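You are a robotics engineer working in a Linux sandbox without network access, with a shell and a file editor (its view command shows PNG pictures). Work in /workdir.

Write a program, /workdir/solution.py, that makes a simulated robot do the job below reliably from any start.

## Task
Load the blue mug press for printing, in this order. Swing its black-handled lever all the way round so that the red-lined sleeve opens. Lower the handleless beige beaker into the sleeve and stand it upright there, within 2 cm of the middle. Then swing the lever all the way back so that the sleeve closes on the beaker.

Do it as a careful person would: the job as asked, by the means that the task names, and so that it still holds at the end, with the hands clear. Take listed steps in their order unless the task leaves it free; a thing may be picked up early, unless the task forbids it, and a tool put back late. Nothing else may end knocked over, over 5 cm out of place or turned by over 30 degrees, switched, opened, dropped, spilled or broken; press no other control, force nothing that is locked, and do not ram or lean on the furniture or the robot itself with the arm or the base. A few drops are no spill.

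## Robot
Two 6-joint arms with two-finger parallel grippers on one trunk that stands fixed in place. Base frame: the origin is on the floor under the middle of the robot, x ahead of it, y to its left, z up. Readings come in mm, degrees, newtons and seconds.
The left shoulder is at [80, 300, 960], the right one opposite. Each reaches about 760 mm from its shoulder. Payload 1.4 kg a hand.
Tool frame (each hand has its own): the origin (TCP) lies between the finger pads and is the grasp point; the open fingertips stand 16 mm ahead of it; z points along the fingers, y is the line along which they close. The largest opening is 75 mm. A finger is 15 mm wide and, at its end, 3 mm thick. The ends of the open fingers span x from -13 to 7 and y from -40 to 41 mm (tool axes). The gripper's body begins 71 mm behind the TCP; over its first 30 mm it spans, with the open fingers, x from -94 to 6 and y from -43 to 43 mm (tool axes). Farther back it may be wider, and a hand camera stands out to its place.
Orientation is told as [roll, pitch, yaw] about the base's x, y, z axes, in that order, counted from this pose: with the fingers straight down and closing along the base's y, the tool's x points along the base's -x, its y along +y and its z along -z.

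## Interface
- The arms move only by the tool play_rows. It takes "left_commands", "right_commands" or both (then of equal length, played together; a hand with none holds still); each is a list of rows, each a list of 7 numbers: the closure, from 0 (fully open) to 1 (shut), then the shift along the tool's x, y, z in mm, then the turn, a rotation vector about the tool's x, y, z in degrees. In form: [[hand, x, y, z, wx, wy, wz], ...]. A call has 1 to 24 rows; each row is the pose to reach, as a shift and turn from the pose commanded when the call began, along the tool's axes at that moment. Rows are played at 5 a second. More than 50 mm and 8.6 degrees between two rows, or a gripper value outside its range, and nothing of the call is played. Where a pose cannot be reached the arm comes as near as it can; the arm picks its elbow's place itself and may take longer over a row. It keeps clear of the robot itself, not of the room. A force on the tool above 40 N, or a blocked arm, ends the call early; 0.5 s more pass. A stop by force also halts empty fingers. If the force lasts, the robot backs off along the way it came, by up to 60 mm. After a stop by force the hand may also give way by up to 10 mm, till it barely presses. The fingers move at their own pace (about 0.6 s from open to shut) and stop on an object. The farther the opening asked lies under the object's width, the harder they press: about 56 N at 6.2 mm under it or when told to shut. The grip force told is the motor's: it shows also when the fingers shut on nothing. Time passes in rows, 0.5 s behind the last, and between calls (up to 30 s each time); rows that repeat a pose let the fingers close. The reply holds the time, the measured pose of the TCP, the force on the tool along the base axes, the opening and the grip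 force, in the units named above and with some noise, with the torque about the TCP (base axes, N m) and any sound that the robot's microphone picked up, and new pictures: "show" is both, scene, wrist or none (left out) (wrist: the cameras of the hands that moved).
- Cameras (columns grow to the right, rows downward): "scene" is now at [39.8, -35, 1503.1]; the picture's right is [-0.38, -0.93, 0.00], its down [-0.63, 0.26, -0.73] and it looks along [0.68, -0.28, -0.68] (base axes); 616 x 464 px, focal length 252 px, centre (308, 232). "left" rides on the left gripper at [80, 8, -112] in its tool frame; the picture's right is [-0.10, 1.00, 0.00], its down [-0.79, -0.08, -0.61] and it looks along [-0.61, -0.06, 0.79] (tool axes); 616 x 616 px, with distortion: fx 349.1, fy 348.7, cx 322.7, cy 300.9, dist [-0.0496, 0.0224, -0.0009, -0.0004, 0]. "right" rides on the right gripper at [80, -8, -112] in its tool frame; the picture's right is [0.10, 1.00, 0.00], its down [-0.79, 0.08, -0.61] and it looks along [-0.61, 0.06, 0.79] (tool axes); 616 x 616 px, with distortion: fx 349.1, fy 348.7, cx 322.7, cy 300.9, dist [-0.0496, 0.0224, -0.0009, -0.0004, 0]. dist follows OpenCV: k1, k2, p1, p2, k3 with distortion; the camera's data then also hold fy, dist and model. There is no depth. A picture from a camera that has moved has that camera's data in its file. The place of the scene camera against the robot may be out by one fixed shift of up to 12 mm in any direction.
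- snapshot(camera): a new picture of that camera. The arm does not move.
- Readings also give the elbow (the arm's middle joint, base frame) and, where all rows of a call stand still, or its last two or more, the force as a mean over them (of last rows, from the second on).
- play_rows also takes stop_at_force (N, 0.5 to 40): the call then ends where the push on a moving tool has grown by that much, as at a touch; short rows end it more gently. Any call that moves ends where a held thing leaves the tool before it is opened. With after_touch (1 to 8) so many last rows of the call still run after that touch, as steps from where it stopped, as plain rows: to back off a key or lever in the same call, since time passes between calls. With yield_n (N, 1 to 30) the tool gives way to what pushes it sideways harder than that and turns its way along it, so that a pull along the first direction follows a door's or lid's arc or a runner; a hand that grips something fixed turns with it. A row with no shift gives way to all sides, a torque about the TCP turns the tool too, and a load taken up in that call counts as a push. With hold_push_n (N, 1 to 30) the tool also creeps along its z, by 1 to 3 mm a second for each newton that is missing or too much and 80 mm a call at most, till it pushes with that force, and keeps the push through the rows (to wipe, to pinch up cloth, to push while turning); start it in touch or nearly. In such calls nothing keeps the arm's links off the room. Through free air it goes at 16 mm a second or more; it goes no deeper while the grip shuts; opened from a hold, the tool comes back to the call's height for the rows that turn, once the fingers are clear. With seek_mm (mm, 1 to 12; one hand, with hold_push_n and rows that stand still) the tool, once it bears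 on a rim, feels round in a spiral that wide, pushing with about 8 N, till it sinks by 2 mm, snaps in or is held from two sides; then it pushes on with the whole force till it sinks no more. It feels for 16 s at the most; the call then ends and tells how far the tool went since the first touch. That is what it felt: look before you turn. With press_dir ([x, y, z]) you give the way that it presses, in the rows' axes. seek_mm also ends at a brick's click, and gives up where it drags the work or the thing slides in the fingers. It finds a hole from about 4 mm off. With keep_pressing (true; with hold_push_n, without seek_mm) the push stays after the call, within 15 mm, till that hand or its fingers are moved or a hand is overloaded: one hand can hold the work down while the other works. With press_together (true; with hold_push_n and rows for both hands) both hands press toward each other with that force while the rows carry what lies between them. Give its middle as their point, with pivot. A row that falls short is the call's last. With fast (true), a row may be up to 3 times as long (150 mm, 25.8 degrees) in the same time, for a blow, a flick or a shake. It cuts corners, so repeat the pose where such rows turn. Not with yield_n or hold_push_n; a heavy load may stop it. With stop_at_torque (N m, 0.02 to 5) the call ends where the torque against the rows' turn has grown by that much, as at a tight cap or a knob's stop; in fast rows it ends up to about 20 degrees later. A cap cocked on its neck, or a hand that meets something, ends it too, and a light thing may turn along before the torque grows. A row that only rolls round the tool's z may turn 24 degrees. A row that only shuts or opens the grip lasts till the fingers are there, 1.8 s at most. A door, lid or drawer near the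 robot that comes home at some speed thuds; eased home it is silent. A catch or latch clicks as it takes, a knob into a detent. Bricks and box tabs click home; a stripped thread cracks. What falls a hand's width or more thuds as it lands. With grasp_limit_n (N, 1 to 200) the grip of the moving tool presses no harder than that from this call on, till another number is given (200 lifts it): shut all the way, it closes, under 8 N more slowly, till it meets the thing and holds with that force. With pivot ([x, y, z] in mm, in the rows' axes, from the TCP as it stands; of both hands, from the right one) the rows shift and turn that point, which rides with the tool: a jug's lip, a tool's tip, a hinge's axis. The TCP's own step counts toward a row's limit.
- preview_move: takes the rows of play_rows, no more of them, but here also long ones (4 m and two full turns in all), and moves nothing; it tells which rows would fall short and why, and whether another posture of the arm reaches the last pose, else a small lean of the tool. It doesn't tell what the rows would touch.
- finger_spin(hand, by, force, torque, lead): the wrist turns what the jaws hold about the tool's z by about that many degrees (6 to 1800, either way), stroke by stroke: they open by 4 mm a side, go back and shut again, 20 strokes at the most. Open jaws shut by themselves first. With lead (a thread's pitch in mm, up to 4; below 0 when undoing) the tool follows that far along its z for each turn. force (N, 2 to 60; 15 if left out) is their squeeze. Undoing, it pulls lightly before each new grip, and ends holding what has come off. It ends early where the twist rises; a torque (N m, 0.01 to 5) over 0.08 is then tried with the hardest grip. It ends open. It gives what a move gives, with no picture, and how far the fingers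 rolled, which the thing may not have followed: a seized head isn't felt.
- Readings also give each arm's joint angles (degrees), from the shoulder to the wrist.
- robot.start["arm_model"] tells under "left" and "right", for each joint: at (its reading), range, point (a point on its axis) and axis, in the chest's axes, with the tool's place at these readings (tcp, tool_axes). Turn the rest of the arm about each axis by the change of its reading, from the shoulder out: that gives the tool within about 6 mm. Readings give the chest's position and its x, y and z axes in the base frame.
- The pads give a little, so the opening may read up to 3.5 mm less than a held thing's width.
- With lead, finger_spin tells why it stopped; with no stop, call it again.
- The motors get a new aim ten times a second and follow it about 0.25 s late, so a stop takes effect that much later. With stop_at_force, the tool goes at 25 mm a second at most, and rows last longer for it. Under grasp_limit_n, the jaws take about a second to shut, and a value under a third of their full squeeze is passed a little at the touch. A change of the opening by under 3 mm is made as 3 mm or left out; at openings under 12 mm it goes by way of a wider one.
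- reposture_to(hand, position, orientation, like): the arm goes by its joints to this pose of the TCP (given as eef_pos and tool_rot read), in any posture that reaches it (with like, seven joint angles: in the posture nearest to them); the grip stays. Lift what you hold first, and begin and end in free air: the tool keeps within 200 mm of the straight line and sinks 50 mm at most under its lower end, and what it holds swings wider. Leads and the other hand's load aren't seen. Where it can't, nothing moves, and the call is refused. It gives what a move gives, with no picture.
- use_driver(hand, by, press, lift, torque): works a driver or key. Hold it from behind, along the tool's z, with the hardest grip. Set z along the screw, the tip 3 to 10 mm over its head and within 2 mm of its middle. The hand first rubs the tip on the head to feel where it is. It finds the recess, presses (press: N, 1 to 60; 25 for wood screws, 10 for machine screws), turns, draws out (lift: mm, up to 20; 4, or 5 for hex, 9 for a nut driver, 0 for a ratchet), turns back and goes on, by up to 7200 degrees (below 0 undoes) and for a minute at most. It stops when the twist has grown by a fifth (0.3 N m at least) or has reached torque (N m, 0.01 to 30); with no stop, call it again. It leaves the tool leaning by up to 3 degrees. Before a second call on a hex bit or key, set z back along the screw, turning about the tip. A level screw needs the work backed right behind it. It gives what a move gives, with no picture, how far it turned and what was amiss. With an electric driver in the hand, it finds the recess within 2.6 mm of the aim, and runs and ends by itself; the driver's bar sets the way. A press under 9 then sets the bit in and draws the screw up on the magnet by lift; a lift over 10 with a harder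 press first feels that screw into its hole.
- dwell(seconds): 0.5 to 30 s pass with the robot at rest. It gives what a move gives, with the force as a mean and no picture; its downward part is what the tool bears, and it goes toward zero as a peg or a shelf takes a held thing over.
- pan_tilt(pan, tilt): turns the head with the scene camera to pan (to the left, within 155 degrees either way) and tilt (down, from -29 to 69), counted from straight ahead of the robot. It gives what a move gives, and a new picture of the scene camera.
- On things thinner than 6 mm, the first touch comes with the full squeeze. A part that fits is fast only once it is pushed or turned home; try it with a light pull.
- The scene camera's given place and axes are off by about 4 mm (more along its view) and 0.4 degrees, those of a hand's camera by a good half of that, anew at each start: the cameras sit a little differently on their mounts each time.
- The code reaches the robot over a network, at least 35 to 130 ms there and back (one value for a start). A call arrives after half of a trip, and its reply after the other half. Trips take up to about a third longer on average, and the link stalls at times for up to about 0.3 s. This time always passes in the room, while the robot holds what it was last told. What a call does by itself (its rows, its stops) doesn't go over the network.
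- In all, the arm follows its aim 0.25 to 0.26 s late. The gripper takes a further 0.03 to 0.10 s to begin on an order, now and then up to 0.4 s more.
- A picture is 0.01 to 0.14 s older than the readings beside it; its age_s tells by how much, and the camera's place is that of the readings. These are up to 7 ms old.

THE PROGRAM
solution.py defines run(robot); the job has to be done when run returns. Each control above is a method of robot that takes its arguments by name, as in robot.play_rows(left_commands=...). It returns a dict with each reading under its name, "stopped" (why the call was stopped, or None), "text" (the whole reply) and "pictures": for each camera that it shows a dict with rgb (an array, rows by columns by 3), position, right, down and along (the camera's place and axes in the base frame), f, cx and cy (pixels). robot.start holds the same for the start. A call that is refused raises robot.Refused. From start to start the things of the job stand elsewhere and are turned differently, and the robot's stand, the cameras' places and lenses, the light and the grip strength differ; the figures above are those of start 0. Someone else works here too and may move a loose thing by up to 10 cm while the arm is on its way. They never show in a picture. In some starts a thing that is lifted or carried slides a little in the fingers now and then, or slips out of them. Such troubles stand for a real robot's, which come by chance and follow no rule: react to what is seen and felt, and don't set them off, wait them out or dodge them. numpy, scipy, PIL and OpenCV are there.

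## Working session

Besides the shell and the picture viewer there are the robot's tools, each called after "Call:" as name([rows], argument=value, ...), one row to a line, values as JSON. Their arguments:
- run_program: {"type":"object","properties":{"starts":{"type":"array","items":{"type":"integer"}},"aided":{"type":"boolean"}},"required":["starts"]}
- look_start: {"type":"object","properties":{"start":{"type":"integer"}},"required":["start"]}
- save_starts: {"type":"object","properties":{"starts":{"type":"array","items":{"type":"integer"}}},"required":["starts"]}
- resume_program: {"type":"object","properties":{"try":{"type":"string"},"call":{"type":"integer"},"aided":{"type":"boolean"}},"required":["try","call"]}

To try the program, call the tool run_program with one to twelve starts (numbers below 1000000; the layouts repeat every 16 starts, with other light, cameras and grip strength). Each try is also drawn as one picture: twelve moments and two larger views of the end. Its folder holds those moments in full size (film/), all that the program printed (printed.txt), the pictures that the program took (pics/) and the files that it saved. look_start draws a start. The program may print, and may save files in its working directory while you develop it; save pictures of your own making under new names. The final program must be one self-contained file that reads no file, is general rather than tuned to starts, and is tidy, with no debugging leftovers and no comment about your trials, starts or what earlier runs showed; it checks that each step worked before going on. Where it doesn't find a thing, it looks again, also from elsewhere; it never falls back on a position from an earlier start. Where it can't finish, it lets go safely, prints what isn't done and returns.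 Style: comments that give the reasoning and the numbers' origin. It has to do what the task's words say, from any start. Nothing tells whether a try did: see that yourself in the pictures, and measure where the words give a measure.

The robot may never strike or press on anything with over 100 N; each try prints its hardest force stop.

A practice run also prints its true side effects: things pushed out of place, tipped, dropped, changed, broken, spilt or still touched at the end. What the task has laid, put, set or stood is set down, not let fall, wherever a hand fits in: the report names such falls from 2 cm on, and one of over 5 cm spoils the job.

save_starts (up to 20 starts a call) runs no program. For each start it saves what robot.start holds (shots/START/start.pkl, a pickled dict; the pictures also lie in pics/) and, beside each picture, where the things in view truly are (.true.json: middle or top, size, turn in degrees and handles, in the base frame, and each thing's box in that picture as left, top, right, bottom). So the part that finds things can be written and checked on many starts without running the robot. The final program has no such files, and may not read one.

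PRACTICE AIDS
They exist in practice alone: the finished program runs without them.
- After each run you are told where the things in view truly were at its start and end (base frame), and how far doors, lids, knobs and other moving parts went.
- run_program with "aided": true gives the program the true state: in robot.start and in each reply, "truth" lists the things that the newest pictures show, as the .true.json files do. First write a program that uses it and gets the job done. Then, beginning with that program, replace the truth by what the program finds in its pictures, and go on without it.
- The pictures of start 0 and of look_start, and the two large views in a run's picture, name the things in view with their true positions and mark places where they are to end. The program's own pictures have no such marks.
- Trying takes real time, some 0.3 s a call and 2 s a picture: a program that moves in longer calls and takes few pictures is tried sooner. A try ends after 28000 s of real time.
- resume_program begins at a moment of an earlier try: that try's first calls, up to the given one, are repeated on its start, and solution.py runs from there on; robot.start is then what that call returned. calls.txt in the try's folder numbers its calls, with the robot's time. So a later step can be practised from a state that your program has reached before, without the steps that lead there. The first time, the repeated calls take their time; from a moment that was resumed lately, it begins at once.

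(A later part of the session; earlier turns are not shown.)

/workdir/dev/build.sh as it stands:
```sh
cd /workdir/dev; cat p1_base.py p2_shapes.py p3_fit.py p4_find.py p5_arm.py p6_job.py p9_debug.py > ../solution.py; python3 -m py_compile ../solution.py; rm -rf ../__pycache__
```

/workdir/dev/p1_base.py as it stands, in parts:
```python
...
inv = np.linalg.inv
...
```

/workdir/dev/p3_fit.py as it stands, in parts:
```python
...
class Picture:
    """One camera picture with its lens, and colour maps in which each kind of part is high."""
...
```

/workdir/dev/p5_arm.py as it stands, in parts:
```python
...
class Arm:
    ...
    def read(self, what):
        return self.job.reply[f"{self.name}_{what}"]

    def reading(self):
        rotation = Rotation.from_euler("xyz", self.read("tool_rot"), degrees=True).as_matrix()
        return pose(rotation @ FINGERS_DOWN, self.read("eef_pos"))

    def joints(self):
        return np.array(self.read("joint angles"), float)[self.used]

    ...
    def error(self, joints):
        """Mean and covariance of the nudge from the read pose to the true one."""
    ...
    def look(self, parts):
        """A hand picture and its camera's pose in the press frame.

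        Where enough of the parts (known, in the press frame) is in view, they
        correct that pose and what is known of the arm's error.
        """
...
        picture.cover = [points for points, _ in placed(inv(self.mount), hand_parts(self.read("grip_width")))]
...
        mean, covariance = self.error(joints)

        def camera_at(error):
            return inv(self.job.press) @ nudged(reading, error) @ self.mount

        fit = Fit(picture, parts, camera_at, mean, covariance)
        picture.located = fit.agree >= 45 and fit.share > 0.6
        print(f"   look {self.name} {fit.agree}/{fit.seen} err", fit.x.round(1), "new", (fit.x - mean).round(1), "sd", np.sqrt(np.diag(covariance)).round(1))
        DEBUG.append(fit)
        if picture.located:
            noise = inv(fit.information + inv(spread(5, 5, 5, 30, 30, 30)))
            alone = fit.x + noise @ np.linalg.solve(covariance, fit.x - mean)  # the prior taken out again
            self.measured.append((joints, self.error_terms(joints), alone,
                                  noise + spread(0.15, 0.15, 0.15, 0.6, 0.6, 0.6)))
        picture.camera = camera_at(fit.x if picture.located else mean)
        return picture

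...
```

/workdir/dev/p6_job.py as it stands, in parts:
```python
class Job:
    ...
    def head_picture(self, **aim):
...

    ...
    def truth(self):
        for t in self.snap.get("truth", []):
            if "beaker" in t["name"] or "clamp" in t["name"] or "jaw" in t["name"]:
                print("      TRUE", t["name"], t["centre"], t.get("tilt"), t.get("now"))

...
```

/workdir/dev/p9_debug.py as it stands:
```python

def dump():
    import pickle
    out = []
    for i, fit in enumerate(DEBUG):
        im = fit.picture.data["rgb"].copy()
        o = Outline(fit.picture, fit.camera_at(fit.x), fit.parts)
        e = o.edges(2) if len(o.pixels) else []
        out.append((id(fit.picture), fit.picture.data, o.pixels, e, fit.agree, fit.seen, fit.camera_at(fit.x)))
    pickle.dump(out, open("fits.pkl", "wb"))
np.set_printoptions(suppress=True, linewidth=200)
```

Call:
run_program(starts=[0], aided=true)

```text
start 0: the program crashed; ended at 12 s after 7 calls; force stops 0; side effects: none; picture: runs/006_start0/film.png
truly, at the start (base frame, mm): mug press clamp middle [528.0, 8.0, 974.0], turned to 58.0 degrees (shut 0.0, open 58.0); bisque beaker middle [528.0, -220.0, 933.0], turned -39.0 degrees; mug press cradle top [598.0, 0.0, 904.0], turned -90.0 degrees; hardboard place mat middle [513.0, 280.0, 886.0], turned -87.0 degrees; hardboard place mat middle [513.0, 280.0, 882.0], turned -90.0 degrees; heat press heat dial middle [599.0, 465.0, 922.0], turned to 0.0 degrees (shut 0.0, open 180.0); transfer card middle [678.0, 280.0, 883.0], turned -93.0 degrees; transfer card middle [678.0, 280.0, 881.0], turned -90.0 degrees; mug with transfer middle [668.0, -247.0, 927.0], turned -90.0 degrees; screen bench fourth unit top drawer middle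 [617.0, 407.0, 741.0], slid to 0.0 (shut 0.0, open 380.0); mug press jaw middle [573.0, 4.0, 949.0], turned to -0.0 degrees (shut 0.0, open 14.0); screen bench fourth unit second drawer middle [617.0, 407.0, 595.0], slid to 0.0 (shut 0.0, open 380.0); mug press middle [633.0, 0.0, 960.0], turned -90.0 degrees; heat press middle [698.0, 625.0, 947.0], turned -90.0 degrees; screen bench fifth unit door middle [449.0, -162.0, 466.0], turned to 0.0 degrees (shut 0.0, open 95.0)
truly, at the end (base frame, mm): mug press clamp middle [528.0, 8.0, 974.0], turned to 58.0 degrees (shut 0.0, open 58.0); bisque beaker middle [528.0, -220.0, 933.0], turned -39.0 degrees; mug press cradle top [598.0, 0.0, 904.0], turned -90.0 degrees; mug press jaw middle [573.0, 4.0, 949.0], turned to -0.0 degrees (shut 0.0, open 14.0); mug press power switch middle [706.0, -60.0, 1055.0], turned to -24.0 degrees (shut -24.0, open 24.0); mug press middle [633.0, 0.0, 960.0], turned -90.0 degrees; hardboard place mat middle [513.0, 280.0, 886.0], turned -87.0 degrees; hardboard place mat middle [513.0, 280.0, 882.0], turned -90.0 degrees; transfer card middle [678.0, 280.0, 883.0], turned -93.0 degrees; transfer card middle [678.0, 280.0, 881.0], turned -90.0 degrees; mug with transfer middle [668.0, -247.0, 927.0], turned -90.0 degrees
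truly, parts that move: mug press clamp turns from 0 (shut) to 58 (open) degrees: 58 at the start, 58 to 58 on the way, 58 at the end; heat press heat dial turns from 0 (shut) to 180 (open) degrees: 0 at the start, 0 to 0 on the way, 0 at the end; screen bench fourth unit top drawer slides from 0 (shut) to 380 (open) mm: 0 at the start, 0 to 0 on the way, 0 at the end; mug press jaw turns from 0 (shut) to 14 (open) degrees: -0 at the start, -0 to -0 on the way, -0 at the end; screen bench fourth unit second drawer slides from 0 (shut) to 380 (open) mm: 0 at the start, 0 to 0 on the way, 0 at the end; screen bench fifth unit door turns from 0 (shut) to 95 (open) degrees: 0 at the start, 0 to 0 on the way, 0 at the end; mug press power switch turns from -24 (shut) to 24 (open) degrees: -24 at the start, -24 to -24 on the way, -24 at the end
   left t 1.7 n 5 at  lag [ 0.   0.5 -0.1 -0.9  0.7 -3.2] F [-5.0, -0.2, -2.9] [0.0, -0.07, 0.03] w 74.9 0.0  
   left t 3.5 n 6 at  lag [ 0.1  0.4  0.2  0.1 -0.1  0.5] F [2.4, -1.0, 1.5] [0.0, 0.05, 0.02] w 74.9 0.1  
   right t 5.1 n 5 at  lag [ 0.1  0.4 -0.  -0.7  0.2 -3.2] F [-2.7, -0.3, -3.1] [-0.03, -0.04, 0.02] w 74.9 0.2  
   right t 6.9 n 6 at  lag [-0.1  0.3 -0.3 -0.4  0.5  1.2] F [1.7, -0.3, 2.0] [0.02, 0.05, -0.03] w 74.9 0.1  
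press [609.84070712   9.94827877 885.89613471] lever -0.7907936279350107 beaker [ -67.49162568 -222.27791308   -0.23159193]
   left t 12.0 n 11 at [-131.4   59.8  231.6] lag [-0.4 -0.6 -0.3  0.6 -1.7  2.3] F [-0.1, 0.5, 0.0] [-0.06, -0.02, -0.04] w 74.9 0.1  
Traceback (most recent call last):
  File "solution.py", line 826, in run
    job.view_press(job.left)
    ~~~~~~~~~~~~~~^^^^^^^^^^
  File "solution.py", line 721, in view_press
    return arm.look(self.scenery())
           ~~~~~~~~^^^^^^^^^^^^^^^^
  File "solution.py", line 601, in look
    picture.cover = [points for points, _ in placed(inv(self.mount), hand_parts(self.read("grip_width")))]
                                                                                ~~~~~~~~~^^^^^^^^^^^^^^
  File "solution.py", line 504, in read
    return self.job.reply[f"{self.name}_{what}"]
           ~~~~~~~~~~~~~~^^^^^^^^^^^^^^^^^^^^^^^
KeyError: 'left_grip_width'
```

```bash
cd /workdir/dev; python3 - <<'E'
s=open('p5_arm.py').read()
s=s.replace('''        self.job.reply = self.job.robot.snapshot(camera=self.name)
        picture = Picture(self.job.reply["pictures"][self.name])
''','''        snap = self.job.robot.snapshot(camera=self.name)
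        self.job.snap = snap
        picture = Picture(snap["pictures"][self.name])
''')
s=s.replace('''        joints, reading = self.joints(), self.reading()
        mean, covariance = self.error(joints)
''','''        joints, reading = self.joints(), picture.stated_pose @ inv(self.mount)
        mean, covariance = self.error(joints)
''')
open('p5_arm.py','w').write(s)
s=open('p6_job.py').read()
s=s.replace('''        self.reply = self.robot.pan_tilt(**aim) if aim else self.robot.snapshot(camera="scene")
        return Picture(self.reply["pictures"]["scene"])''','''        self.snap = self.robot.pan_tilt(**aim) if aim else self.robot.snapshot(camera="scene")
        return Picture(self.snap["pictures"]["scene"])''')
s=s.replace('self.reply.get("truth", [])','self.snap.get("truth", [])')
open('p6_job.py','w').write(s)
E
sh build.sh
```

```text
(no output)
```

Call:
run_program(starts=[0], aided=true)

```text
start 0: the program ran to its end; ended at 136 s after 106 calls; force stops 0; side effects: none; picture: runs/007_start0/film.png
truly, at the start (base frame, mm): mug press clamp middle [528.0, 8.0, 974.0], turned to 58.0 degrees (shut 0.0, open 58.0); bisque beaker middle [528.0, -220.0, 933.0], turned -39.0 degrees; mug press cradle top [598.0, 0.0, 904.0], turned -90.0 degrees; hardboard place mat middle [513.0, 280.0, 886.0], turned -87.0 degrees; hardboard place mat middle [513.0, 280.0, 882.0], turned -90.0 degrees; heat press heat dial middle [599.0, 465.0, 922.0], turned to 0.0 degrees (shut 0.0, open 180.0); transfer card middle [678.0, 280.0, 883.0], turned -93.0 degrees; transfer card middle [678.0, 280.0, 881.0], turned -90.0 degrees; mug with transfer middle [668.0, -247.0, 927.0], turned -90.0 degrees; screen bench fourth unit top drawer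 middle [617.0, 407.0, 741.0], slid to 0.0 (shut 0.0, open 380.0); mug press jaw middle [573.0, 4.0, 949.0], turned to -0.0 degrees (shut 0.0, open 14.0); screen bench fourth unit second drawer middle [617.0, 407.0, 595.0], slid to 0.0 (shut 0.0, open 380.0); mug press middle [633.0, 0.0, 960.0], turned -90.0 degrees; heat press middle [698.0, 625.0, 947.0], turned -90.0 degrees; screen bench fifth unit door middle [449.0, -162.0, 466.0], turned to 0.0 degrees (shut 0.0, open 95.0)
truly, at the end (base frame, mm): mug press clamp middle [528.0, 8.0, 974.0], turned to 57.9 degrees (shut 0.0, open 58.0); bisque beaker middle [604.0, 2.0, 959.0], turned -49.0 degrees; mug press cradle top [598.0, 0.0, 904.0], turned -90.0 degrees; hardboard place mat middle [513.0, 280.0, 886.0], turned -87.0 degrees; hardboard place mat middle [513.0, 280.0, 882.0], turned -90.0 degrees; heat press heat dial middle [599.0, 465.0, 922.0], turned to 0.0 degrees (shut 0.0, open 180.0); mug with transfer middle [668.0, -247.0, 927.0], turned -90.0 degrees; transfer card middle [678.0, 280.0, 883.0], turned -93.0 degrees; transfer card middle [678.0, 280.0, 881.0], turned -90.0 degrees
truly, parts that move: mug press clamp turns from 0 (shut) to 58 (open) degrees: 58 at the start, -0 to 58 on the way, 57.9 at the end; heat press heat dial turns from 0 (shut) to 180 (open) degrees: 0 at the start, 0 to 0 on the way, 0 at the end; screen bench fourth unit top drawer slides from 0 (shut) to 380 (open) mm: 0 at the start, 0 to 0 on the way, 0 at the end; mug press jaw turns from 0 (shut) to 14 (open) degrees: -0 at the start, -0 to 2.7 on the way, 2.6 at the end; screen bench fourth unit second drawer slides from 0 (shut) to 380 (open) mm: 0 at the start, 0 to 0 on the way, 0 at the end; screen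 bench fifth unit door turns from 0 (shut) to 95 (open) degrees: 0 at the start, 0 to 0 on the way, 0 at the end; mug press power switch turns from -24 (shut) to 24 (open) degrees: -24 at the start, -24 to -24 on the way, -24 at the end; heat press power switch turns from -24 (shut) to 24 (open) degrees: -24 at the start, -24 to -24 on the way, -24 at the end
0.01, -0.07, 0.16] w 21.1 17.1  
      cmd 34.0 is 39.7 r 123.9 z 118.5
   left t 117.7 n 2 at [-121.5   41.7  120.7] lag [ 0.8 -0.1  1.7 -0.8 11.   1.6] F [-5.1, 4.2, -0.6] [-0.02, -0.08, 0.12] w 21.4 17.6  
      cmd 30.0 is 34.9 r 124.2 z 118.7
   left t 118.8 n 2 at [-119.5   33.3  120.8] lag [ 0.8 -0.1  1.6 -1.4 10.4  1.6] F [-6.0, 4.9, 1.1] [-0.07, -0.1, 0.11] w 21.4 17.3  
      cmd 26.0 is 30.7 r 124.1 z 118.7
   left t 119.8 n 2 at [-117.2   25.5  120.5] lag [ 0.8 -0.   1.2 -2.2 10.1  1.4] F [-4.8, 3.8, -0.4] [-0.06, -0.07, 0.07] w 21.4 17.8  
      cmd 22.0 is 26.6 r 124.2 z 118.5
   left t 120.8 n 2 at [-113.7   17.4  120.5] lag [ 0.8  0.2  1.2 -2.3  9.3  1.3] F [-5.2, 4.5, 0.7] [-0.08, -0.06, 0.09] w 21.4 17.2  
      cmd 18.0 is 22.3 r 123.9 z 118.5
   left t 121.8 n 2 at [-110.1   10.2  120.4] lag [ 0.9  0.2  0.8 -2.9  9.1  1.2] F [-5.6, 5.4, -0.7] [-0.04, -0.03, 0.09] w 21.4 17.5  
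      cmd 14.0 is 18.3 r 123.8 z 118.4
   left t 122.8 n 2 at [-106.1    2.6  120.5] lag [ 0.9 -0.1  0.9 -3.6  8.4  1.3] F [-4.5, 5.1, 0.0] [-0.04, -0.02, 0.1] w 21.4 17.3  
      cmd 10.0 is 14.1 r 124.1 z 118.4
   left t 123.9 n 2 at [-101.1   -4.6  120.4] lag [ 0.9  0.2  0.7 -3.7  7.6  1.2] F [-5.7, 6.5, -0.3] [-0.09, -0.03, 0.04] w 21.4 17.0  
      cmd 6.0 is 9.8 r 123.9 z 118.4
   left t 124.9 n 2 at [-95.7 -11.2 120.3] lag [ 1.   0.5  0.4 -3.8  6.9  1. ] F [-5.0, 5.1, 1.3] [-0.08, -0.04, 0.07] w 21.4 16.9  
      cmd 2.0 is 5.6 r 123.8 z 118.3
   left t 125.9 n 2 at [-89.8 -17.1 120.2] lag [ 1.   0.7  0.5 -3.8  6.7  1. ] F [-5.1, 7.0, 0.5] [-0.12, -0.07, 0.04] w 21.4 17.5  
      cmd -2.0 is 1.5 r 123.4 z 118.2
   left t 126.9 n 2 at [-83.8 -22.9 120. ] lag [ 1.1  0.6 -0.2 -4.2  6.1  0.8] F [-4.5, 6.8, 0.1] [-0.25, -0.05, -0.16] w 21.1 17.6  
      cmd -6.0 is -2.6 r 123.5 z 118.0
   left t 128.2 n 3 at [-83.2 -23.3 120.7] lag [-1.  -1.3  1.3  5.4 -2.1  1.8] F [5.2, -6.1, 1.0] [0.19, 0.05, 0.24] w 21.1 16.4  
   left t 129.8 n 4 at [-85.7 -21.9 117.5] lag [-0.2 -0.6  0.5  3.1 -0.8 -1.5] F [3.8, -3.4, 0.7] [-0.08, -0.11, 0.1] w 45.1 0.1  
   left t 131.4 n 5 at [-140.   -28.7  151.4] lag [ 0.7  0.7 -0.2  0.9  0.1 -8.8] F [1.9, -1.4, -1.3] [-0.03, 0.03, -0.06] w 45.1 0.0  
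   look left 112/116 err [ 5.6  1.9 -2.3 11.  12.1 -6.6] new [ 0.1 -0.3 -0.4  0.2  2.  -1.1] sd [0.3 0.3 0.3 1.4 1.3 1.4]
lever seen -0.02159846390154468
   left t 135.8 n 15 at [-286.   366.3  215.8] lag [ 0.2 -0.4  0.2  0.1  0.2  1.2] F [-0.4, -1.5, -2.4] [0.06, -0.05, 0.01] w 45.1 0.1
```

```bash
cd /workdir && ls . dev runs runs/007_start0 && cat runs/007_start0/printed.txt | head -200
```

```text
.:
dev
m1.png
m2.png
m_left.png
m_right.png
pics
runs
shots
solution.py
start0
tab.py

dev:
arm.py
ba1.pkl
ba1.py
build.sh
camchk.py
common.py
ex1.py
ex2.py
fing.py
fit0.py
fits.py
jo.py
lib.py
mont.py
p1_base.py
p2_shapes.py
p3_fit.py
p4_find.py
p5_arm.py
p6_job.py
p9_debug.py
rect.py
rect2.py
t1.py
t2.py
vis.py
zoom.py

runs:
002_start1
003_start0
004_start0
005_start0
006_start0
007_start0

runs/007_start0:
calls.txt
film
film.png
fits.pkl
pics
printed.txt
solution.py
   left t 1.7 n 5 at  lag [ 0.   0.6 -0.2 -1.3  0.  -3.6] F [-3.6, 0.1, -2.7] [-0.01, -0.07, -0.01] w 74.9 0.0  
   left t 3.5 n 6 at  lag [0.2 0.4 0.2 0.5 0.1 0.4] F [3.0, -2.0, 2.1] [0.02, 0.07, 0.06] w 74.9 0.1  
   right t 5.1 n 5 at  lag [ 0.1  0.4 -0.  -0.7  0.2 -3.2] F [-2.7, -0.3, -3.1] [-0.03, -0.03, 0.02] w 74.9 0.2  
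   right t 6.9 n 6 at  lag [-0.1  0.3 -0.3 -0.4  0.5  1.2] F [1.7, -0.3, 2.0] [0.02, 0.05, -0.03] w 74.9 0.1  
press [609.97236263   9.93591776 885.71258124] lever -1.0468369485509343 beaker [ -67.91026709 -223.09801643   -0.39782939]
   left t 12.0 n 11 at [-131.8   61.2  232.2] lag [-0.4 -0.6 -0.   0.2 -0.2  3. ] F [-7.8, 4.1, -6.6] [-0.07, -0.07, 0.05] w 74.9 0.1  
   look left 106/121 err [ 2.8  0.7 -3.7  7.4 14.6  0.3] new [ 2.8  0.7 -3.7  7.4 14.6  0.3] sd [ 2.6  2.3  3.5 13.2 14.4 14.8]
   left t 14.9 n 9 at [-138.5  -31.8  153.6] lag [ 0.6  0.9 -0.2  0.7 -0.6 -6.6] F [3.7, -5.5, 3.3] [0.04, 0.08, 0.01] w 51.8 0.1  
   look left 103/116 err [ 5.5  2.3 -1.9 11.2  9.9 -5.6] new [ 0.4  0.2  0.1  5.9 -6.  -3.8] sd [0.9 0.8 0.7 5.5 4.3 4.1]
lever seen -1.049643841927148
   left t 17.6 n 6 at [-89.6 -22.6 127.4] lag [-0.4 -0.6  0.3 -2.5  0.   8.4] F [-0.2, 0.2, 1.9] [0.02, 0.0, 0.05] w 51.8 0.0  
   left t 18.6 n 2 at [-86.8 -22.8 120.9] lag [-0.6 -0.7  0.3 -1.5 -0.2  8.7] F [-0.7, -1.4, 2.0] [0.04, 0.04, 0.07] w 51.8 0.2  
   left t 22.1 n 4 at [-86.9 -23.  116.6] lag [-0.5 -0.4  0.1 -1.6 -0.5  4.3] F [-2.6, 1.9, -0.4] [-0.06, -0.09, 0.12] w 21.8 15.1  
   left t 23.3 n 3 at [-87.4 -23.7 117.7] lag [-1.5 -1.   0.1  5.5 -7.  -1.2] F [6.9, -6.7, -0.1] [0.21, 0.06, 0.24] w 21.8 14.0  
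      cmd 3.0 is -1.2 r 125.8 z 115.5
   left t 24.3 n 2 at [-89.  -25.5 119.1] lag [ -3.3  -2.   -0.9   9.1 -14.8   0.5] F [13.3, -12.4, -1.5] [0.18, 0.1, 0.17] w 21.8 14.9  
      cmd 7.0 is -1.0 r 127.6 z 116.7
   left t 25.3 n 2 at [-98.  -13.7 118.9] lag [-1.8 -1.2 -1.1  5.2 -9.6  0.1] F [5.7, -5.7, -0.4] [0.01, -0.16, -0.12] w 21.8 14.7  
      cmd 11.0 is 6.0 r 126.1 z 116.6
   left t 26.3 n 2 at [-104.9   -5.1  118.4] lag [-1.2 -0.7 -0.9  2.9 -7.8 -0.5] F [4.2, -2.8, -0.9] [-0.01, -0.14, -0.12] w 21.8 14.7  
      cmd 15.0 is 11.2 r 126.4 z 116.2
   left t 27.4 n 2 at [-109.     2.3  118.7] lag [-1.1 -0.5 -0.7  2.8 -7.5 -0.2] F [5.8, -6.1, 0.6] [0.0, 0.03, -0.07] w 21.8 14.5  
      cmd 19.0 is 15.3 r 125.8 z 116.5
   left t 28.4 n 2 at [-113.2    9.7  119.1] lag [-1.1 -0.5 -0.8  2.1 -7.6  0.2] F [4.9, -4.9, -1.3] [-0.06, -0.07, -0.14] w 21.8 14.2  
      cmd 23.0 is 19.4 r 125.8 z 116.9
   left t 29.4 n 2 at [-116.9   17.4  118.6] lag [-1.  -0.3 -1.   1.5 -7.5 -0.3] F [0.4, -0.2, -2.1] [-0.15, -0.12, -0.17] w 21.8 14.2  
      cmd 27.0 is 23.5 r 125.8 z 116.4
   left t 30.4 n 2 at [-120.    25.   118.9] lag [-1.  -0.  -0.8  0.9 -7.7 -0.1] F [5.4, -5.3, 0.1] [-0.01, 0.08, -0.1] w 21.8 14.3  
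      cmd 31.0 is 27.5 r 126.0 z 116.8
   left t 31.4 n 2 at [-122.3   32.7  118.8] lag [-0.9 -0.2 -0.8  0.5 -7.9 -0.2] F [5.6, -5.1, -0.2] [-0.01, 0.06, -0.13] w 21.8 14.3  
      cmd 35.0 is 31.4 r 125.9 z 116.6
   left t 32.5 n 2 at [-123.7   40.1  118.8] lag [-0.9 -0.3 -1.1  0.4 -8.8 -0.1] F [4.5, -4.4, -0.3] [-0.02, 0.0, -0.1] w 21.8 14.5  
      cmd 39.0 is 35.0 r 125.5 z 116.6
   left t 33.5 n 2 at [-124.6   45.2  118.7] lag [ -0.7  -0.2  -2.2  -0.4 -12.5  -0.2] F [4.5, -5.3, -1.1] [0.03, -0.12, -0.09] w 21.8 15.4  
      cmd 43.0 is 37.4 r 125.8 z 116.6
   left t 34.5 n 2 at [-125.5   52.9  118.4] lag [ -0.8  -0.1  -2.8  -1.6 -13.8  -0.6] F [3.4, -6.5, -0.2] [0.04, -0.14, -0.13] w 22.1 16.1  
      cmd 47.0 is 40.9 r 126.1 z 116.3
   left t 35.5 n 2 at [-126.3   59.9  118.4] lag [ -0.8  -0.3  -3.2  -3.2 -15.6  -0.6] F [3.9, -4.7, -0.5] [0.03, -0.12, -0.14] w 22.1 16.6  
      cmd 51.0 is 44.0 r 126.8 z 116.3
   left t 36.5 n 2 at [-125.3   69.5  118.5] lag [ -0.8  -0.2  -3.4  -3.7 -14.7  -0.5] F [4.6, -5.2, 0.6] [0.09, -0.02, -0.17] w 22.1 16.1  
      cmd 55.0 is 48.3 r 126.3 z 116.3
   left t 37.5 n 2 at [-124.4   75.2  118.2] lag [ -0.7  -0.1  -3.8  -5.  -17.8  -0.8] F [2.5, -4.8, 0.0] [0.07, -0.07, -0.15] w 21.8 14.6  
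      cmd 59.0 is 50.9 r 126.0 z 116.0
   left t 38.6 n 2 at [-120.6   89.   118.1] lag [ -0.7  -0.1  -3.   -3.7 -12.4  -0.9] F [2.5, -3.6, -0.1] [0.2, 0.01, 0.13] w 21.1 10.4  
      cmd 63.0 is 57.3 r 124.9 z 116.0
   left t 39.8 n 3 at [-121.5   86.8  118.2] lag [-0.6 -0.1 -1.3 -1.2 -4.  -0.8] F [1.0, 1.1, -1.0] [-0.02, -0.13, -0.11] w 20.8 9.9  
   left t 41.4 n 4 at [-120.4   89.1  118. ] lag [-0.2 -0.3 -0.4 -0.1 -1.7 -1. ] F [-0.5, 0.8, -1.3] [-0.06, -0.07, -0.09] w 44.8 0.1  
   left t 43.0 n 5 at [-165.4  112.2  161.9] lag [-0.2 -0.6 -0.1  2.7 -0.6  1.8] F [3.1, -1.0, 1.1] [0.0, -0.04, -0.08] w 44.8 0.0  
   look left 120/141 err [ 4.5  0.2 -2.5  9.3 13.9 -5.4] new [-0.1  0.3 -0.6  0.4  3.1 -0.4] sd [0.6 0.7 0.6 3.6 3.1 3.8]
lever seen 58.00124055626595
   left t 46.3 n 9 at [-284.5  366.2  211.4] lag [-0.   0.5  0.2  1.9  0.2 -4.1] F [0.9, -0.5, -2.2] [0.05, -0.05, 0.03] w 44.8 0.0  
   right t 49.4 n 12 at [-137.6  -46.2  227.2] lag [ 0.2 -0.   0.3 -1.5 -1.1  2.5] F [-3.5, -2.4, -4.1] [0.02, 0.03, 0.06] w 74.9 0.0  
   look right 103/128 err [-1.3 -3.8  3.1  6.8 16.  12.9] new [-1.3 -3.8  3.1  6.8 16.  12.9] sd [ 2.7  2.4  3.5 13.4 14.3 15.1]
   right t 51.6 n 6 at [-182.8 -189.8  218. ] lag [-0.4  0.3  0.1 -0.1  0.6 -2.6] F [4.0, 0.6, 3.4] [-0.06, 0.06, 0.02] w 74.9 0.0  
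   look right 78/100 err [-1.7 -3.4  3.5  8.  12.5 12.3] new [ 0.2 -0.3  0.1 -1.2 -0.7  1.1] sd [0.7 0.6 0.6 3.6 3.5 3.3]
   beaker 158 170 foot [ -70.3 -221.7    0.1] x [ 0.3 -0.6 -3.4  1.   0.5] sd [0.2 0.6 1.  0.2 0.4]
   left t 55.3 n 12 at [-132.9   60.7  233. ] lag [-0.4 -0.4 -0.3 -1.  -0.7  3.8] F [-4.7, 2.9, -4.3] [-0.02, -0.06, -0.04] w 44.8 0.0  
   look left 96/114 err [ 3.1  0.5 -3.6  7.3 13.8 -0.6] new [ 0.1 -0.1  0.  -0.4 -0.4 -0.3] sd [0.4 0.4 0.4 1.7 1.8 1.8]
   right t 57.3 n 5 at [-120.  -267.7  161.5] lag [ 0.   0.6 -0.4  0.4  0.5 -1.3] F [5.4, 0.6, 3.0] [0.01, 0.1, -0.04] w 27.5 0.2  
   look right 57/60 err [-3.6 -3.3  2.2  6.3  9.  16.4] new [-0.1 -0.1 -0.1 -1.6 -2.   0.8] sd [0.7 0.6 0.6 4.  3.5 3.4]
   beaker 106 117 foot [ -70.7 -222.3   -1.1] x [ 0.2 -0.6 -3.9  0.4 -0.7] sd [0.3 0.6 0.6 0.3 0.4]
   right t 59.4 n 5 at [ -68.6 -257.7  130.3] lag [-0.1  0.5 -0.1 -4.5 -1.1 -1.7] F [-4.4, -1.0, -0.4] [0.0, 0.07, 0.05] w 27.5 0.0  
   look right 45/53 err [-3.6 -3.3  2.   7.3  8.6 16.3] new [-0.1  0.  -0.2  0.5 -1.1 -0.1] sd [0.5 0.5 0.5 2.3 2.1 2.2]
   beaker 104 110 foot [ -70.9 -222.     1.3] x [ 0.2 -0.5 -1.2 -0.   2.4] sd [0.2 0.4 0.3 0.2 0.2]
   right t 61.4 n 4 at [ -66.7 -256.6  114.9] lag [-0.1 -0.5 -0.1 -1.2  0.1  5.4] F [0.5, -0.2, 3.0] [-0.03, 0.05, 0.02] w 27.5 0.1  
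   right t 62.6 n 3 at [ -65.  -257.1  107.2] lag [-0.2 -0.6 -0.3 -0.5 -0.5  6. ] F [-0.1, -0.3, 2.4] [0.01, 0.09, 0.02] w 27.5 0.1  
   right t 63.6 n 2 at [ -64.7 -256.2  104.7] lag [-0.2 -0.7 -0.2  0.1  0.   5.7] F [0.4, -1.5, 2.4] [-0.01, 0.05, 0.01] w 27.5 0.0  
   look right 39/45 err [-3.6 -3.4  2.   7.5  8.6 16.6] new [-0.  -0.1  0.  -0.  -0.3  0.3] sd [0.4 0.5 0.4 2.3 1.8 1.9]
   beaker 111 136 foot [ -70.7 -222.2    0.9] x [ 0.1 -0.7 -0.1 -0.1 -0.4] sd [0.2 0.3 0.3 0.2 0.2]
   right t 65.8 n 4 at [ -64.  -255.5  105.2] lag [ 0.1 -0.9  0.1  0.8  0.7  6.2] F [0.9, 0.1, 2.6] [-0.02, 0.34, 0.07] w 6.4 56.0  
   look right 41/47 err [-3.6 -3.4  2.1  7.2  8.7 16.7] new [-0.  -0.1  0.1 -0.3 -0.2  0.4] sd [0.4 0.5 0.4 2.3 1.8 1.9]
   beaker 102 129 foot [ -66.8 -224.8    1.5] x [ 0.2 -1.9  1.6 -2.8  0.1] sd [0.3 0.3 0.4 0.3 0.2]
      TRUE mug press clamp [509.0, 87.0, 974.0] None -0.0
      TRUE bisque beaker [531.0, -222.0, 933.0] 1 None
      TRUE mug press jaw [530.0, 46.0, 949.0] None -0.0
   right t 68.1 n 6 at [ -71.4 -255.9  113.6] lag [ -0.1   3.7   0.1  -8.   -0.4 -21. ] F [1.5, 0.1, -4.1] [0.02, 0.0, -0.02] w 3.2 56.1  
   look right 47/56 err [-3.6 -3.3  2.4  7.6  9.  15.4] new [-0.1  0.1  0.2 -0.3  0.3 -0.4] sd [0.3 0.4 0.4 2.  1.6 1.7]
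   beaker 119 138 foot [ -70.3 -225.6    8. ] x [-0.5 -3.7  3.8  0.6 -2.2] sd [0.2 0.3 0.4 0.3 0.2]
      TRUE mug press clamp [509.0, 87.0, 974.0] None -0.0
      TRUE bisque beaker [527.0, -222.0, 939.0] 2 None
      TRUE mug press jaw [530.0, 46.0, 949.0] None -0.0
   right t 70.1 n 5 at [ -77.  -256.   201.8] lag [ -0.3   1.8  -0.   -5.8  -0.2 -11.3] F [-2.7, -0.2, -4.5] [-0.06, -0.07, -0.02] w 2.9 56.1  
   look right 34/60 err [-3.5 -3.3  2.5  7.   8.3 15.6] new [-0.1  0.  -0.   0.2 -1.1  0. ] sd [0.4 0.5 0.4 2.1 2.  2. ]
   beaker 116 133 foot [ -79.8 -227.9   92.5] x [-1.  -3.3  4.1  0.2 -5.9] sd [0.2 0.3 0.4 0.3 0.2]
      TRUE mug press clamp [509.0, 87.0, 974.0] None -0.0
      TRUE bisque beaker [521.0, -224.0, 1023.0] 2 None
      TRUE mug press jaw [530.0, 46.0, 949.0] None -0.0
   right t 73.5 n 13 at [-16.8 -63.9 217.8] lag [ -1.7   3.3   0.8 -16.1 -31.8 -23.8] F [1.4, 0.7, -0.7] [-0.11, 0.11, 0.06] w 2.9 55.7  [('right hand out of reach, approached as far as the arm can', "row 11 (row 11: the arm can't take that pose from this posture; short by 11.0 mm and 0.0 degrees)")]
   right t 74.5 n 6 at [-14.  -61.9 232.5] lag [ -0.5   0.8   0.7 -12.9 -29.5  -9.4] F [-1.7, -0.6, -1.7] [0.0, -0.11, 0.08] w 2.9 56.6  [('right hand out of reach, approached as far as the arm can', "row 1 (row 1: the arm can't take that pose from this posture; short by 7.0 mm and 1.0 degrees)")]
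   look right 41/94 err [-2.6 -3.   2.2  6.5 14.5 14.7] new [-0.2 -0.  -0.2  1.9  1.5 -0.3] sd [0.5 0.5 0.5 2.7 2.8 2.5]
   beaker 125 133 foot [-16.3 -35.9 120.6] x [-0.3  0.4 -0.5 -0.1 -2.3] sd [0.2 0.3 0.4 0.2 0.2]
   look left 83/103 err [ 3.1  0.6 -3.6  7.3 13.5 -0.7] new [-0.   0.  -0.  -0.1 -0.3 -0.1] sd [0.2 0.2 0.2 0.9 0.9 1. ]
   beaker 113 118 foot [-13.1 -33.7 119.1] x [-1.7  0.   1.9  4.5 -3.9] sd [0.7 1.1 1.2 0.6 0.7]
      TRUE mug press clamp [509.0, 87.0, 974.0] None -0.0
      TRUE bisque beaker [587.0, -31.0, 1051.0] 3 None
      TRUE mug press jaw [530.0, 46.0, 949.0] None -0.0
   right t 77.5 n 7 at [ -0.8 -33.6 182.1] lag [-1.2  1.6 -0.5 -2.7 -3.1 -6.2] F [-4.3, -2.8, -2.7] [-0.08, 0.05, 0.01] w 2.9 55.9  
   right t 78.6 n 2 at [  3.7 -29.3 181.6] lag [ -0.8   1.4  -0.5  -0.3  -1.2 -12. ] F [9.6, 5.8, 1.1] [-0.12, 0.1, 0.06] w 2.9 56.4  
   right t 79.6 n 2 at [  2.6 -30.  184.8] lag [ -0.9   1.6  -0.7   0.1  -0.8 -14.4] F [0.0, -0.4, -2.7] [-0.04, -0.03, -0.01] w 2.9 55.9  
   right t 80.6 n 2 at [  1.6 -31.3 187.4] lag [ -1.1   1.9  -0.5  -0.3  -1.6 -14.8] F [1.6, 0.6, -1.9] [-0.05, 0.02, -0.07] w 2.9 55.4  
   look right 47/65 err [-2.7 -2.8  2.4  4.7 13.9 12.6] new [-0.3  0.2 -0.  -0.3  0.5 -2.7] sd [0.5 0.5 0.5 2.8 2.8 2.6]
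   beaker 120 133 foot [-1.6 -1.6 75.4] x [-0.5  0.3 -0.2  0.3 -3.3] sd [0.2 0.3 0.4 0.3 0.2]
   look left 82/105 err [ 3.1  0.6 -3.6  7.3 13.6 -0.6] new [-0.   0.   0.  -0.  -0.1 -0. ] sd [0.2 0.2 0.2 0.8 0.8 0.8]
   beaker 110 135 foot [-2.9  1.2 75.6] x [-0.6  0.2 -1.   3.5 -0.4] sd [1.  1.5 1.3 0.9 0.9]
      TRUE mug press clamp [509.0, 87.0, 974.0] None -0.0
      TRUE bisque beaker [599.0, 0.0, 1006.0] 2 None
      TRUE mug press jaw [530.0, 46.0, 949.0] None -0.0
   right t 83.7 n 7 at [  2.4 -29.5 138.3] lag [ -0.8   1.2  -0.3   0.5   1.  -10. ] F [6.0, 4.1, 1.7] [-0.05, 0.12, 0.1] w 2.9 56.0  
   right t 84.9 n 3 at [  2.1 -30.8 138.3] lag [ -1.3   2.   -0.4   0.6   0.6 -18.2] F [2.6, 1.0, -1.5] [-0.03, -0.03, -0.03] w 2.9 56.0  
   right t 86.1 n 3 at [  1.7 -31.1 142.4] lag [ -1.4   2.5  -0.5   0.4   0.1 -22.3] F [3.6, 3.5, -1.9] [-0.05, -0.04, -0.02] w 2.9 55.8  
   look right 71/75 err [-2.7 -2.9  2.4  5.2 15.2 12.1] new [-0.1  0.1 -0.1  0.1  1.3 -1.4] sd [0.4 0.5 0.5 2.7 2.1 2.1]
   beaker 103 110 foot [-1.1  0.4 32.1] x [-0.1 -0.3 -0.2  1.5 -1.5] sd [0.4 0.5 0.4 0.3 0.4]
   look left 87/113 err [ 3.1  0.6 -3.6  7.2 13.5 -0.7] new [-0.   0.  -0.  -0.1 -0.1 -0.1] sd [0.2 0.2 0.2 0.7 0.7 0.8]
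   beaker 78 107 foot [-1.6  1.7 32.7] x [-1.1 -0.5 -1.2  3.8  0.4] sd [1.  1.3 1.4 0.7 0.9]
      TRUE mug press clamp [509.0, 87.0, 974.0] None 0.0
      TRUE bisque beaker [600.0, 1.0, 963.0] 2 None
      TRUE mug press jaw [530.0, 46.0, 949.0] None -0.0
   right t 88.8 n 5 at [  3.7 -28.9 135. ] lag [ 0.1 -0.2 -0.3  2.   1.7  2.4] F [3.5, 1.9, 1.6] [-0.08, 0.11, 0.06] w 2.9 55.8  
   right t 89.8 n 2 at [  3.7 -28.9 135. ] lag [ 0.3 -0.4 -0.4  3.7  3.1  4.4] F [4.0, 1.9, 2.5] [-0.04, 0.08, 0.03] w 2.9 56.0  
   right t 90.8 n 2 at [  3.2 -29.8 134.5] lag [ 0.6 -1.  -0.6  4.8  3.6  5.7] F [0.4, 0.3, 1.6] [-0.05, 0.15, 0.02] w 2.9 56.6  
   right t 91.8 n 2 at [  3.  -29.9 134.6] lag [ 0.9 -1.6 -0.6  5.9  4.2  7.2] F [2.5, 2.3, 1.4] [-0.03, 0.06, -0.05] w 2.9 56.7  
   right t 92.8 n 2 at [  2.1 -30.3 134.6] lag [ 1.  -1.7 -0.7  5.9  4.4  8.8] F [-3.9, -3.1, -0.8] [0.07, -0.11, 0.03] w 2.9 56.0  
   look right 90/94 err [-2.6 -3.   2.3  4.8 15.9 13.4] new [ 0.1 -0.  -0.  -0.3  1.   0.9] sd [0.3 0.5 0.4 2.2 1.3 1.4]
   beaker 96 106 foot [ 0.2  1.9 27. ] x [ 0.   0.  -0.4  1.1  0.9] sd [0.3 0.5 0.5 0.3 0.4]
   look left 87/115 err [ 3.1  0.5 -3.6  7.2 13.5 -0.7] new [-0.   0.  -0.  -0.1 -0.1 -0.1] sd [0.2 0.2 0.2 0.7 0.7 0.7]
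   beaker 70 91 foot [ 0.2  3.3 27.8] x [-0.9 -0.2 -0.8  3.3  1. ] sd [1.  1.4 1.5 0.8 0.9]
      TRUE mug press clamp [509.0, 87.0, 974.0] None 0.0
      TRUE bisque beaker [601.0, 2.0, 958.0] 0 None
      TRUE mug press jaw [530.0, 46.0, 949.0] None -0.0
   right t 95.5 n 4 at [  0.7 -29.2 133.8] lag [ 1.  -1.4 -0.4  4.8  4.7  7.4] F [-2.9, -2.1, -1.3] [0.05, -0.06, -0.02] w 21.8 0.1  
   right t 97.4 n 6 at [  4.1 -27.4 185. ] lag [ 1.  -1.5 -0.4  3.7  2.  11. ] F [-4.1, -2.4, -1.8] [0.04, -0.05, 0.04] w 21.8 0.1  
   right t 101.0 n 15 at [-279.1 -370.2  224.4] lag [ 0.6 -1.8 -0.6  3.5  4.6 -3.7] F [2.3, 0.1, 2.6] [-0.05, -0.04, -0.04] w 21.8 0.1  
   look left 95/115 err [ 3.1  0.5 -3.7  7.  13.4 -0.8] new [-0.  -0.  -0.  -0.3 -0.2 -0.1] sd [0.2 0.2 0.2 0.7 0.7 0.7]
   beaker 80 108 foot [ 0.5  3.  27.4] x [-0.8 -0.3 -0.6  2.9  0.6] sd [0.9 1.4 1.5 0.8 0.9]
      TRUE mug press clamp [509.0, 87.0, 974.0] None 0.0
      TRUE bisque beaker [601.0, 2.0, 958.0] 0 None
      TRUE mug press jaw [530.0, 46.0, 949.0] None -0.0
   left t 103.2 n 6 at [-166.9  111.   160.2] lag [-0.1  0.2 -0.   1.3 -1.8  0. ] F [2.7, -1.5, 1.8] [-0.05, 0.04, 0.04] w 51.8 0.0  
   look left 113/135 err [ 4.5  0.2 -2.7  8.3 12.  -5.4] new [-0.1  0.1 -0.2 -1.  -1.7 -0. ] sd [0.2 0.2 0.2 1.  0.9 1. ]
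lever seen 58.02698288332055
   left t 105.6 n 6 at [-124.6   91.6  117.3] lag [-0.   0.5  0.2 -4.1  0.8 -1.8] F [-3.2, 1.3, -0.6] [0.02, 0.06, 0.07] w 51.8 0.1  
   left t 106.6 n 2 at [-120.4   90.5  119.9] lag [-0.2  0.4  0.3 -3.2  0.3 -0.6] F [-4.1, 1.1, 0.2] [-0.01, 0.01, 0.04] w 51.8 0.1  
   left t 110.1 n 4 at [-120.3   89.1  120.3] lag [-0.1  0.3 -0.4 -3.2 -1.1 -0.2] F [-2.6, 0.6, -0.7] [-0.01, -0.13, 0.04] w 20.5 16.0  
   left t 111.1 n 2 at [-121.8   86.2  120.5] lag [-0.1 -0.1  0.4  0.6  4.1  1.5] F [0.2, 1.3, 0.2] [-0.06, 0.09, -0.07] w 20.5 16.4  
      cmd 54.0 is 55.9 r 125.4 z 118.5
   left t 112.1 n 2 at [-122.2   83.5  120.5] lag [ 0.1 -0.2  1.8  1.6 10.3  1.5] F [-4.7, 4.9, 0.6] [-0.05, -0.04, -0.01] w 20.5 16.4  
      cmd 50.0 is 54.6 r 125.3 z 118.4
   left t 113.1 n 2 at [-122.8   78.   120.5] lag [ 0.7 -0.5  2.9  1.8 13.7  1.4] F [-5.8, 6.2, -0.3] [-0.07, -0.08, 0.15] w 20.5 17.1  
      cmd 46.0 is 52.1 r 125.0 z 118.4
   left t 114.2 n 2 at [-123.1   72.2  120.3] lag [ 1.2 -0.1  3.4  1.8 16.8  1.2] F [-5.5, 5.5, 1.2] [0.0, -0.06, 0.26] w 20.8 18.2  
      cmd 42.0 is 49.4 r 124.5 z 118.4
   left t 115.7 n 2 at [-123.2   60.5  120.5] lag [ 1.2 -0.   2.9  1.1 13.8  1.3] F [-4.7, 6.1, 1.9] [0.03, -0.05, 0.17] w 21.1 16.6  
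      cmd 38.0 is 44.1 r 123.9 z 118.5
   left t 116.7 n 2 at [-122.6   51.5  120.5] lag [ 0.8 -0.1  1.8  0.2 12.9  1.3] F [-5.6, 5.0, 0.7] [-0.01, -0.07, 0.16] w 21.1 17.1  
      cmd 34.0 is 39.7 r 123.9 z 118.5
   left t 117.7 n 2 at [-121.5   41.7  120.7] lag [ 0.8 -0.1  1.7 -0.8 11.   1.6] F [-5.1, 4.2, -0.6] [-0.02, -0.08, 0.12] w 21.4 17.6  
      cmd 30.0 is 34.9 r 124.2 z 118.7
   left t 118.8 n 2 at [-119.5   33.3  120.8] lag [ 0.8 -0.1  1.6 -1.4 10.4  1.6] F [-6.0, 4.9, 1.1] [-0.07, -0.1, 0.11] w 21.4 17.3  
      cmd 26.0 is 30.7 r 124.1 z 118.7
   left t 119.8 n 2 at [-117.2   25.5  120.5] lag [ 0.8 -0.   1.2 -2.2 10.1  1.4] F [-4.8, 3.8, -0.4] [-0.06, -0.07, 0.07] w 21.4 17.8  
      cmd 22.0 is 26.6 r 124.2 z 118.5
   left t 120.8 n 2 at [-113.7   17.4  120.5] lag [ 0.8  0.2  1.2 -2.3  9.3  1.3] F [-5.2, 4.5, 0.7] [-0.08, -0.06, 0.09] w 21.4 17.2  
      cmd 18.0 is 22.3 r 123.9 z 118.5
   left t 121.8 n 2 at [-110.1   10.2  120.4] lag [ 0.9  0.2  0.8 -2.9  9.1  1.2] F [-5.6, 5.4, -0.7] [-0.04, -0.03, 0.09] w 21.4 17.5  
      cmd 14.0 is 18.3 r 123.8 z 118.4
   left t 122.8 n 2 at [-106.1    2.6  120.5] lag [ 0.9 -0.1  0.9 -3.6  8.4  1.3] F [-4.5, 5.1, 0.0] [-0.04, -0.02, 0.1] w 21.4 17.3  
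      cmd 10.0 is 14.1 r 124.1 z 118.4
   left t 123.9 n 2 at [-101.1   -4.6  120.4] lag [ 0.9  0.2  0.7 -3.7  7.6  1.2] F [-5.7, 6.5, -0.3] [-0.09, -0.03, 0.04] w 21.4 17.0  
      cmd 6.0 is 9.8 r 123.9 z 118.4
   left t 124.9 n 2 at [-95.7 -11.2 120.3] lag [ 1.   0.5  0.4 -3.8  6.9  1. ] F [-5.0, 5.1, 1.3] [-0.08, -0.04, 0.07] w 21.4 16.9  
      cmd 2.0 is 5.6 r 123.8 z 118.3
   left t 125.9 n 2 at [-89.8 -17.1 120.2] lag [ 1.   0.7  0.5 -3.8  6.7  1. ] F [-5.1, 7.0, 0.5] [-0.12, -0.07, 0.04] w 21.4 17.5  
      cmd -2.0 is 1.5 r 123.4 z 118.2
   left t 126.9 n 2 at [-83.8 -22.9 120. ] lag [ 1.1  0.6 -0.2 -4.2  6.1  0.8] F [-4.5, 6.8, 0.1] [-0.25, -0.05, -0.16] w 21.1 17.6  
      cmd -6.0 is -2.6 r 123.5 z 118.0
   left t 128.2 n 3 at [-83.2 -23.3 120.7] lag [-1.  -1.3  1.3  5.4 -2.1  1.8] F [5.2, -6.1, 1.0] [0.19, 0.05, 0.24] w 21.1 16.4  
   left t 129.8 n 4 at [-85.7 -21.9 117.5] lag [-0.2 -0.6  0.5  3.1 -0.8 -1.5] F [3.8, -3.4, 0.7] [-0.08, -0.11, 0.1] w 45.1 0.1  
   left t 131.4 n 5 at [-140.   -28.7  151.4] lag [ 0.7  0.7 -0.2  0.9  0.1 -8.8] F [1.9, -1.4, -1.3] [-0.03, 0.03, -0.06] w 45.1 0.0  
   look left 112/116 err [ 5.6  1.9 -2.3 11.  12.1 -6.6] new [ 0.1 -0.3 -0.4  0.2  2.  -1.1] sd [0.3 0.3 0.3 1.4 1.3 1.4]
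lever seen -0.02159846390154468
   left t 135.8 n 15 at [-286.   366.3  215.8] lag [ 0.2 -0.4  0.2  0.1  0.2  1.2] F [-0.4, -1.5, -2.4] [0.06, -0.05, 0.01] w 45.1 0.1  
```

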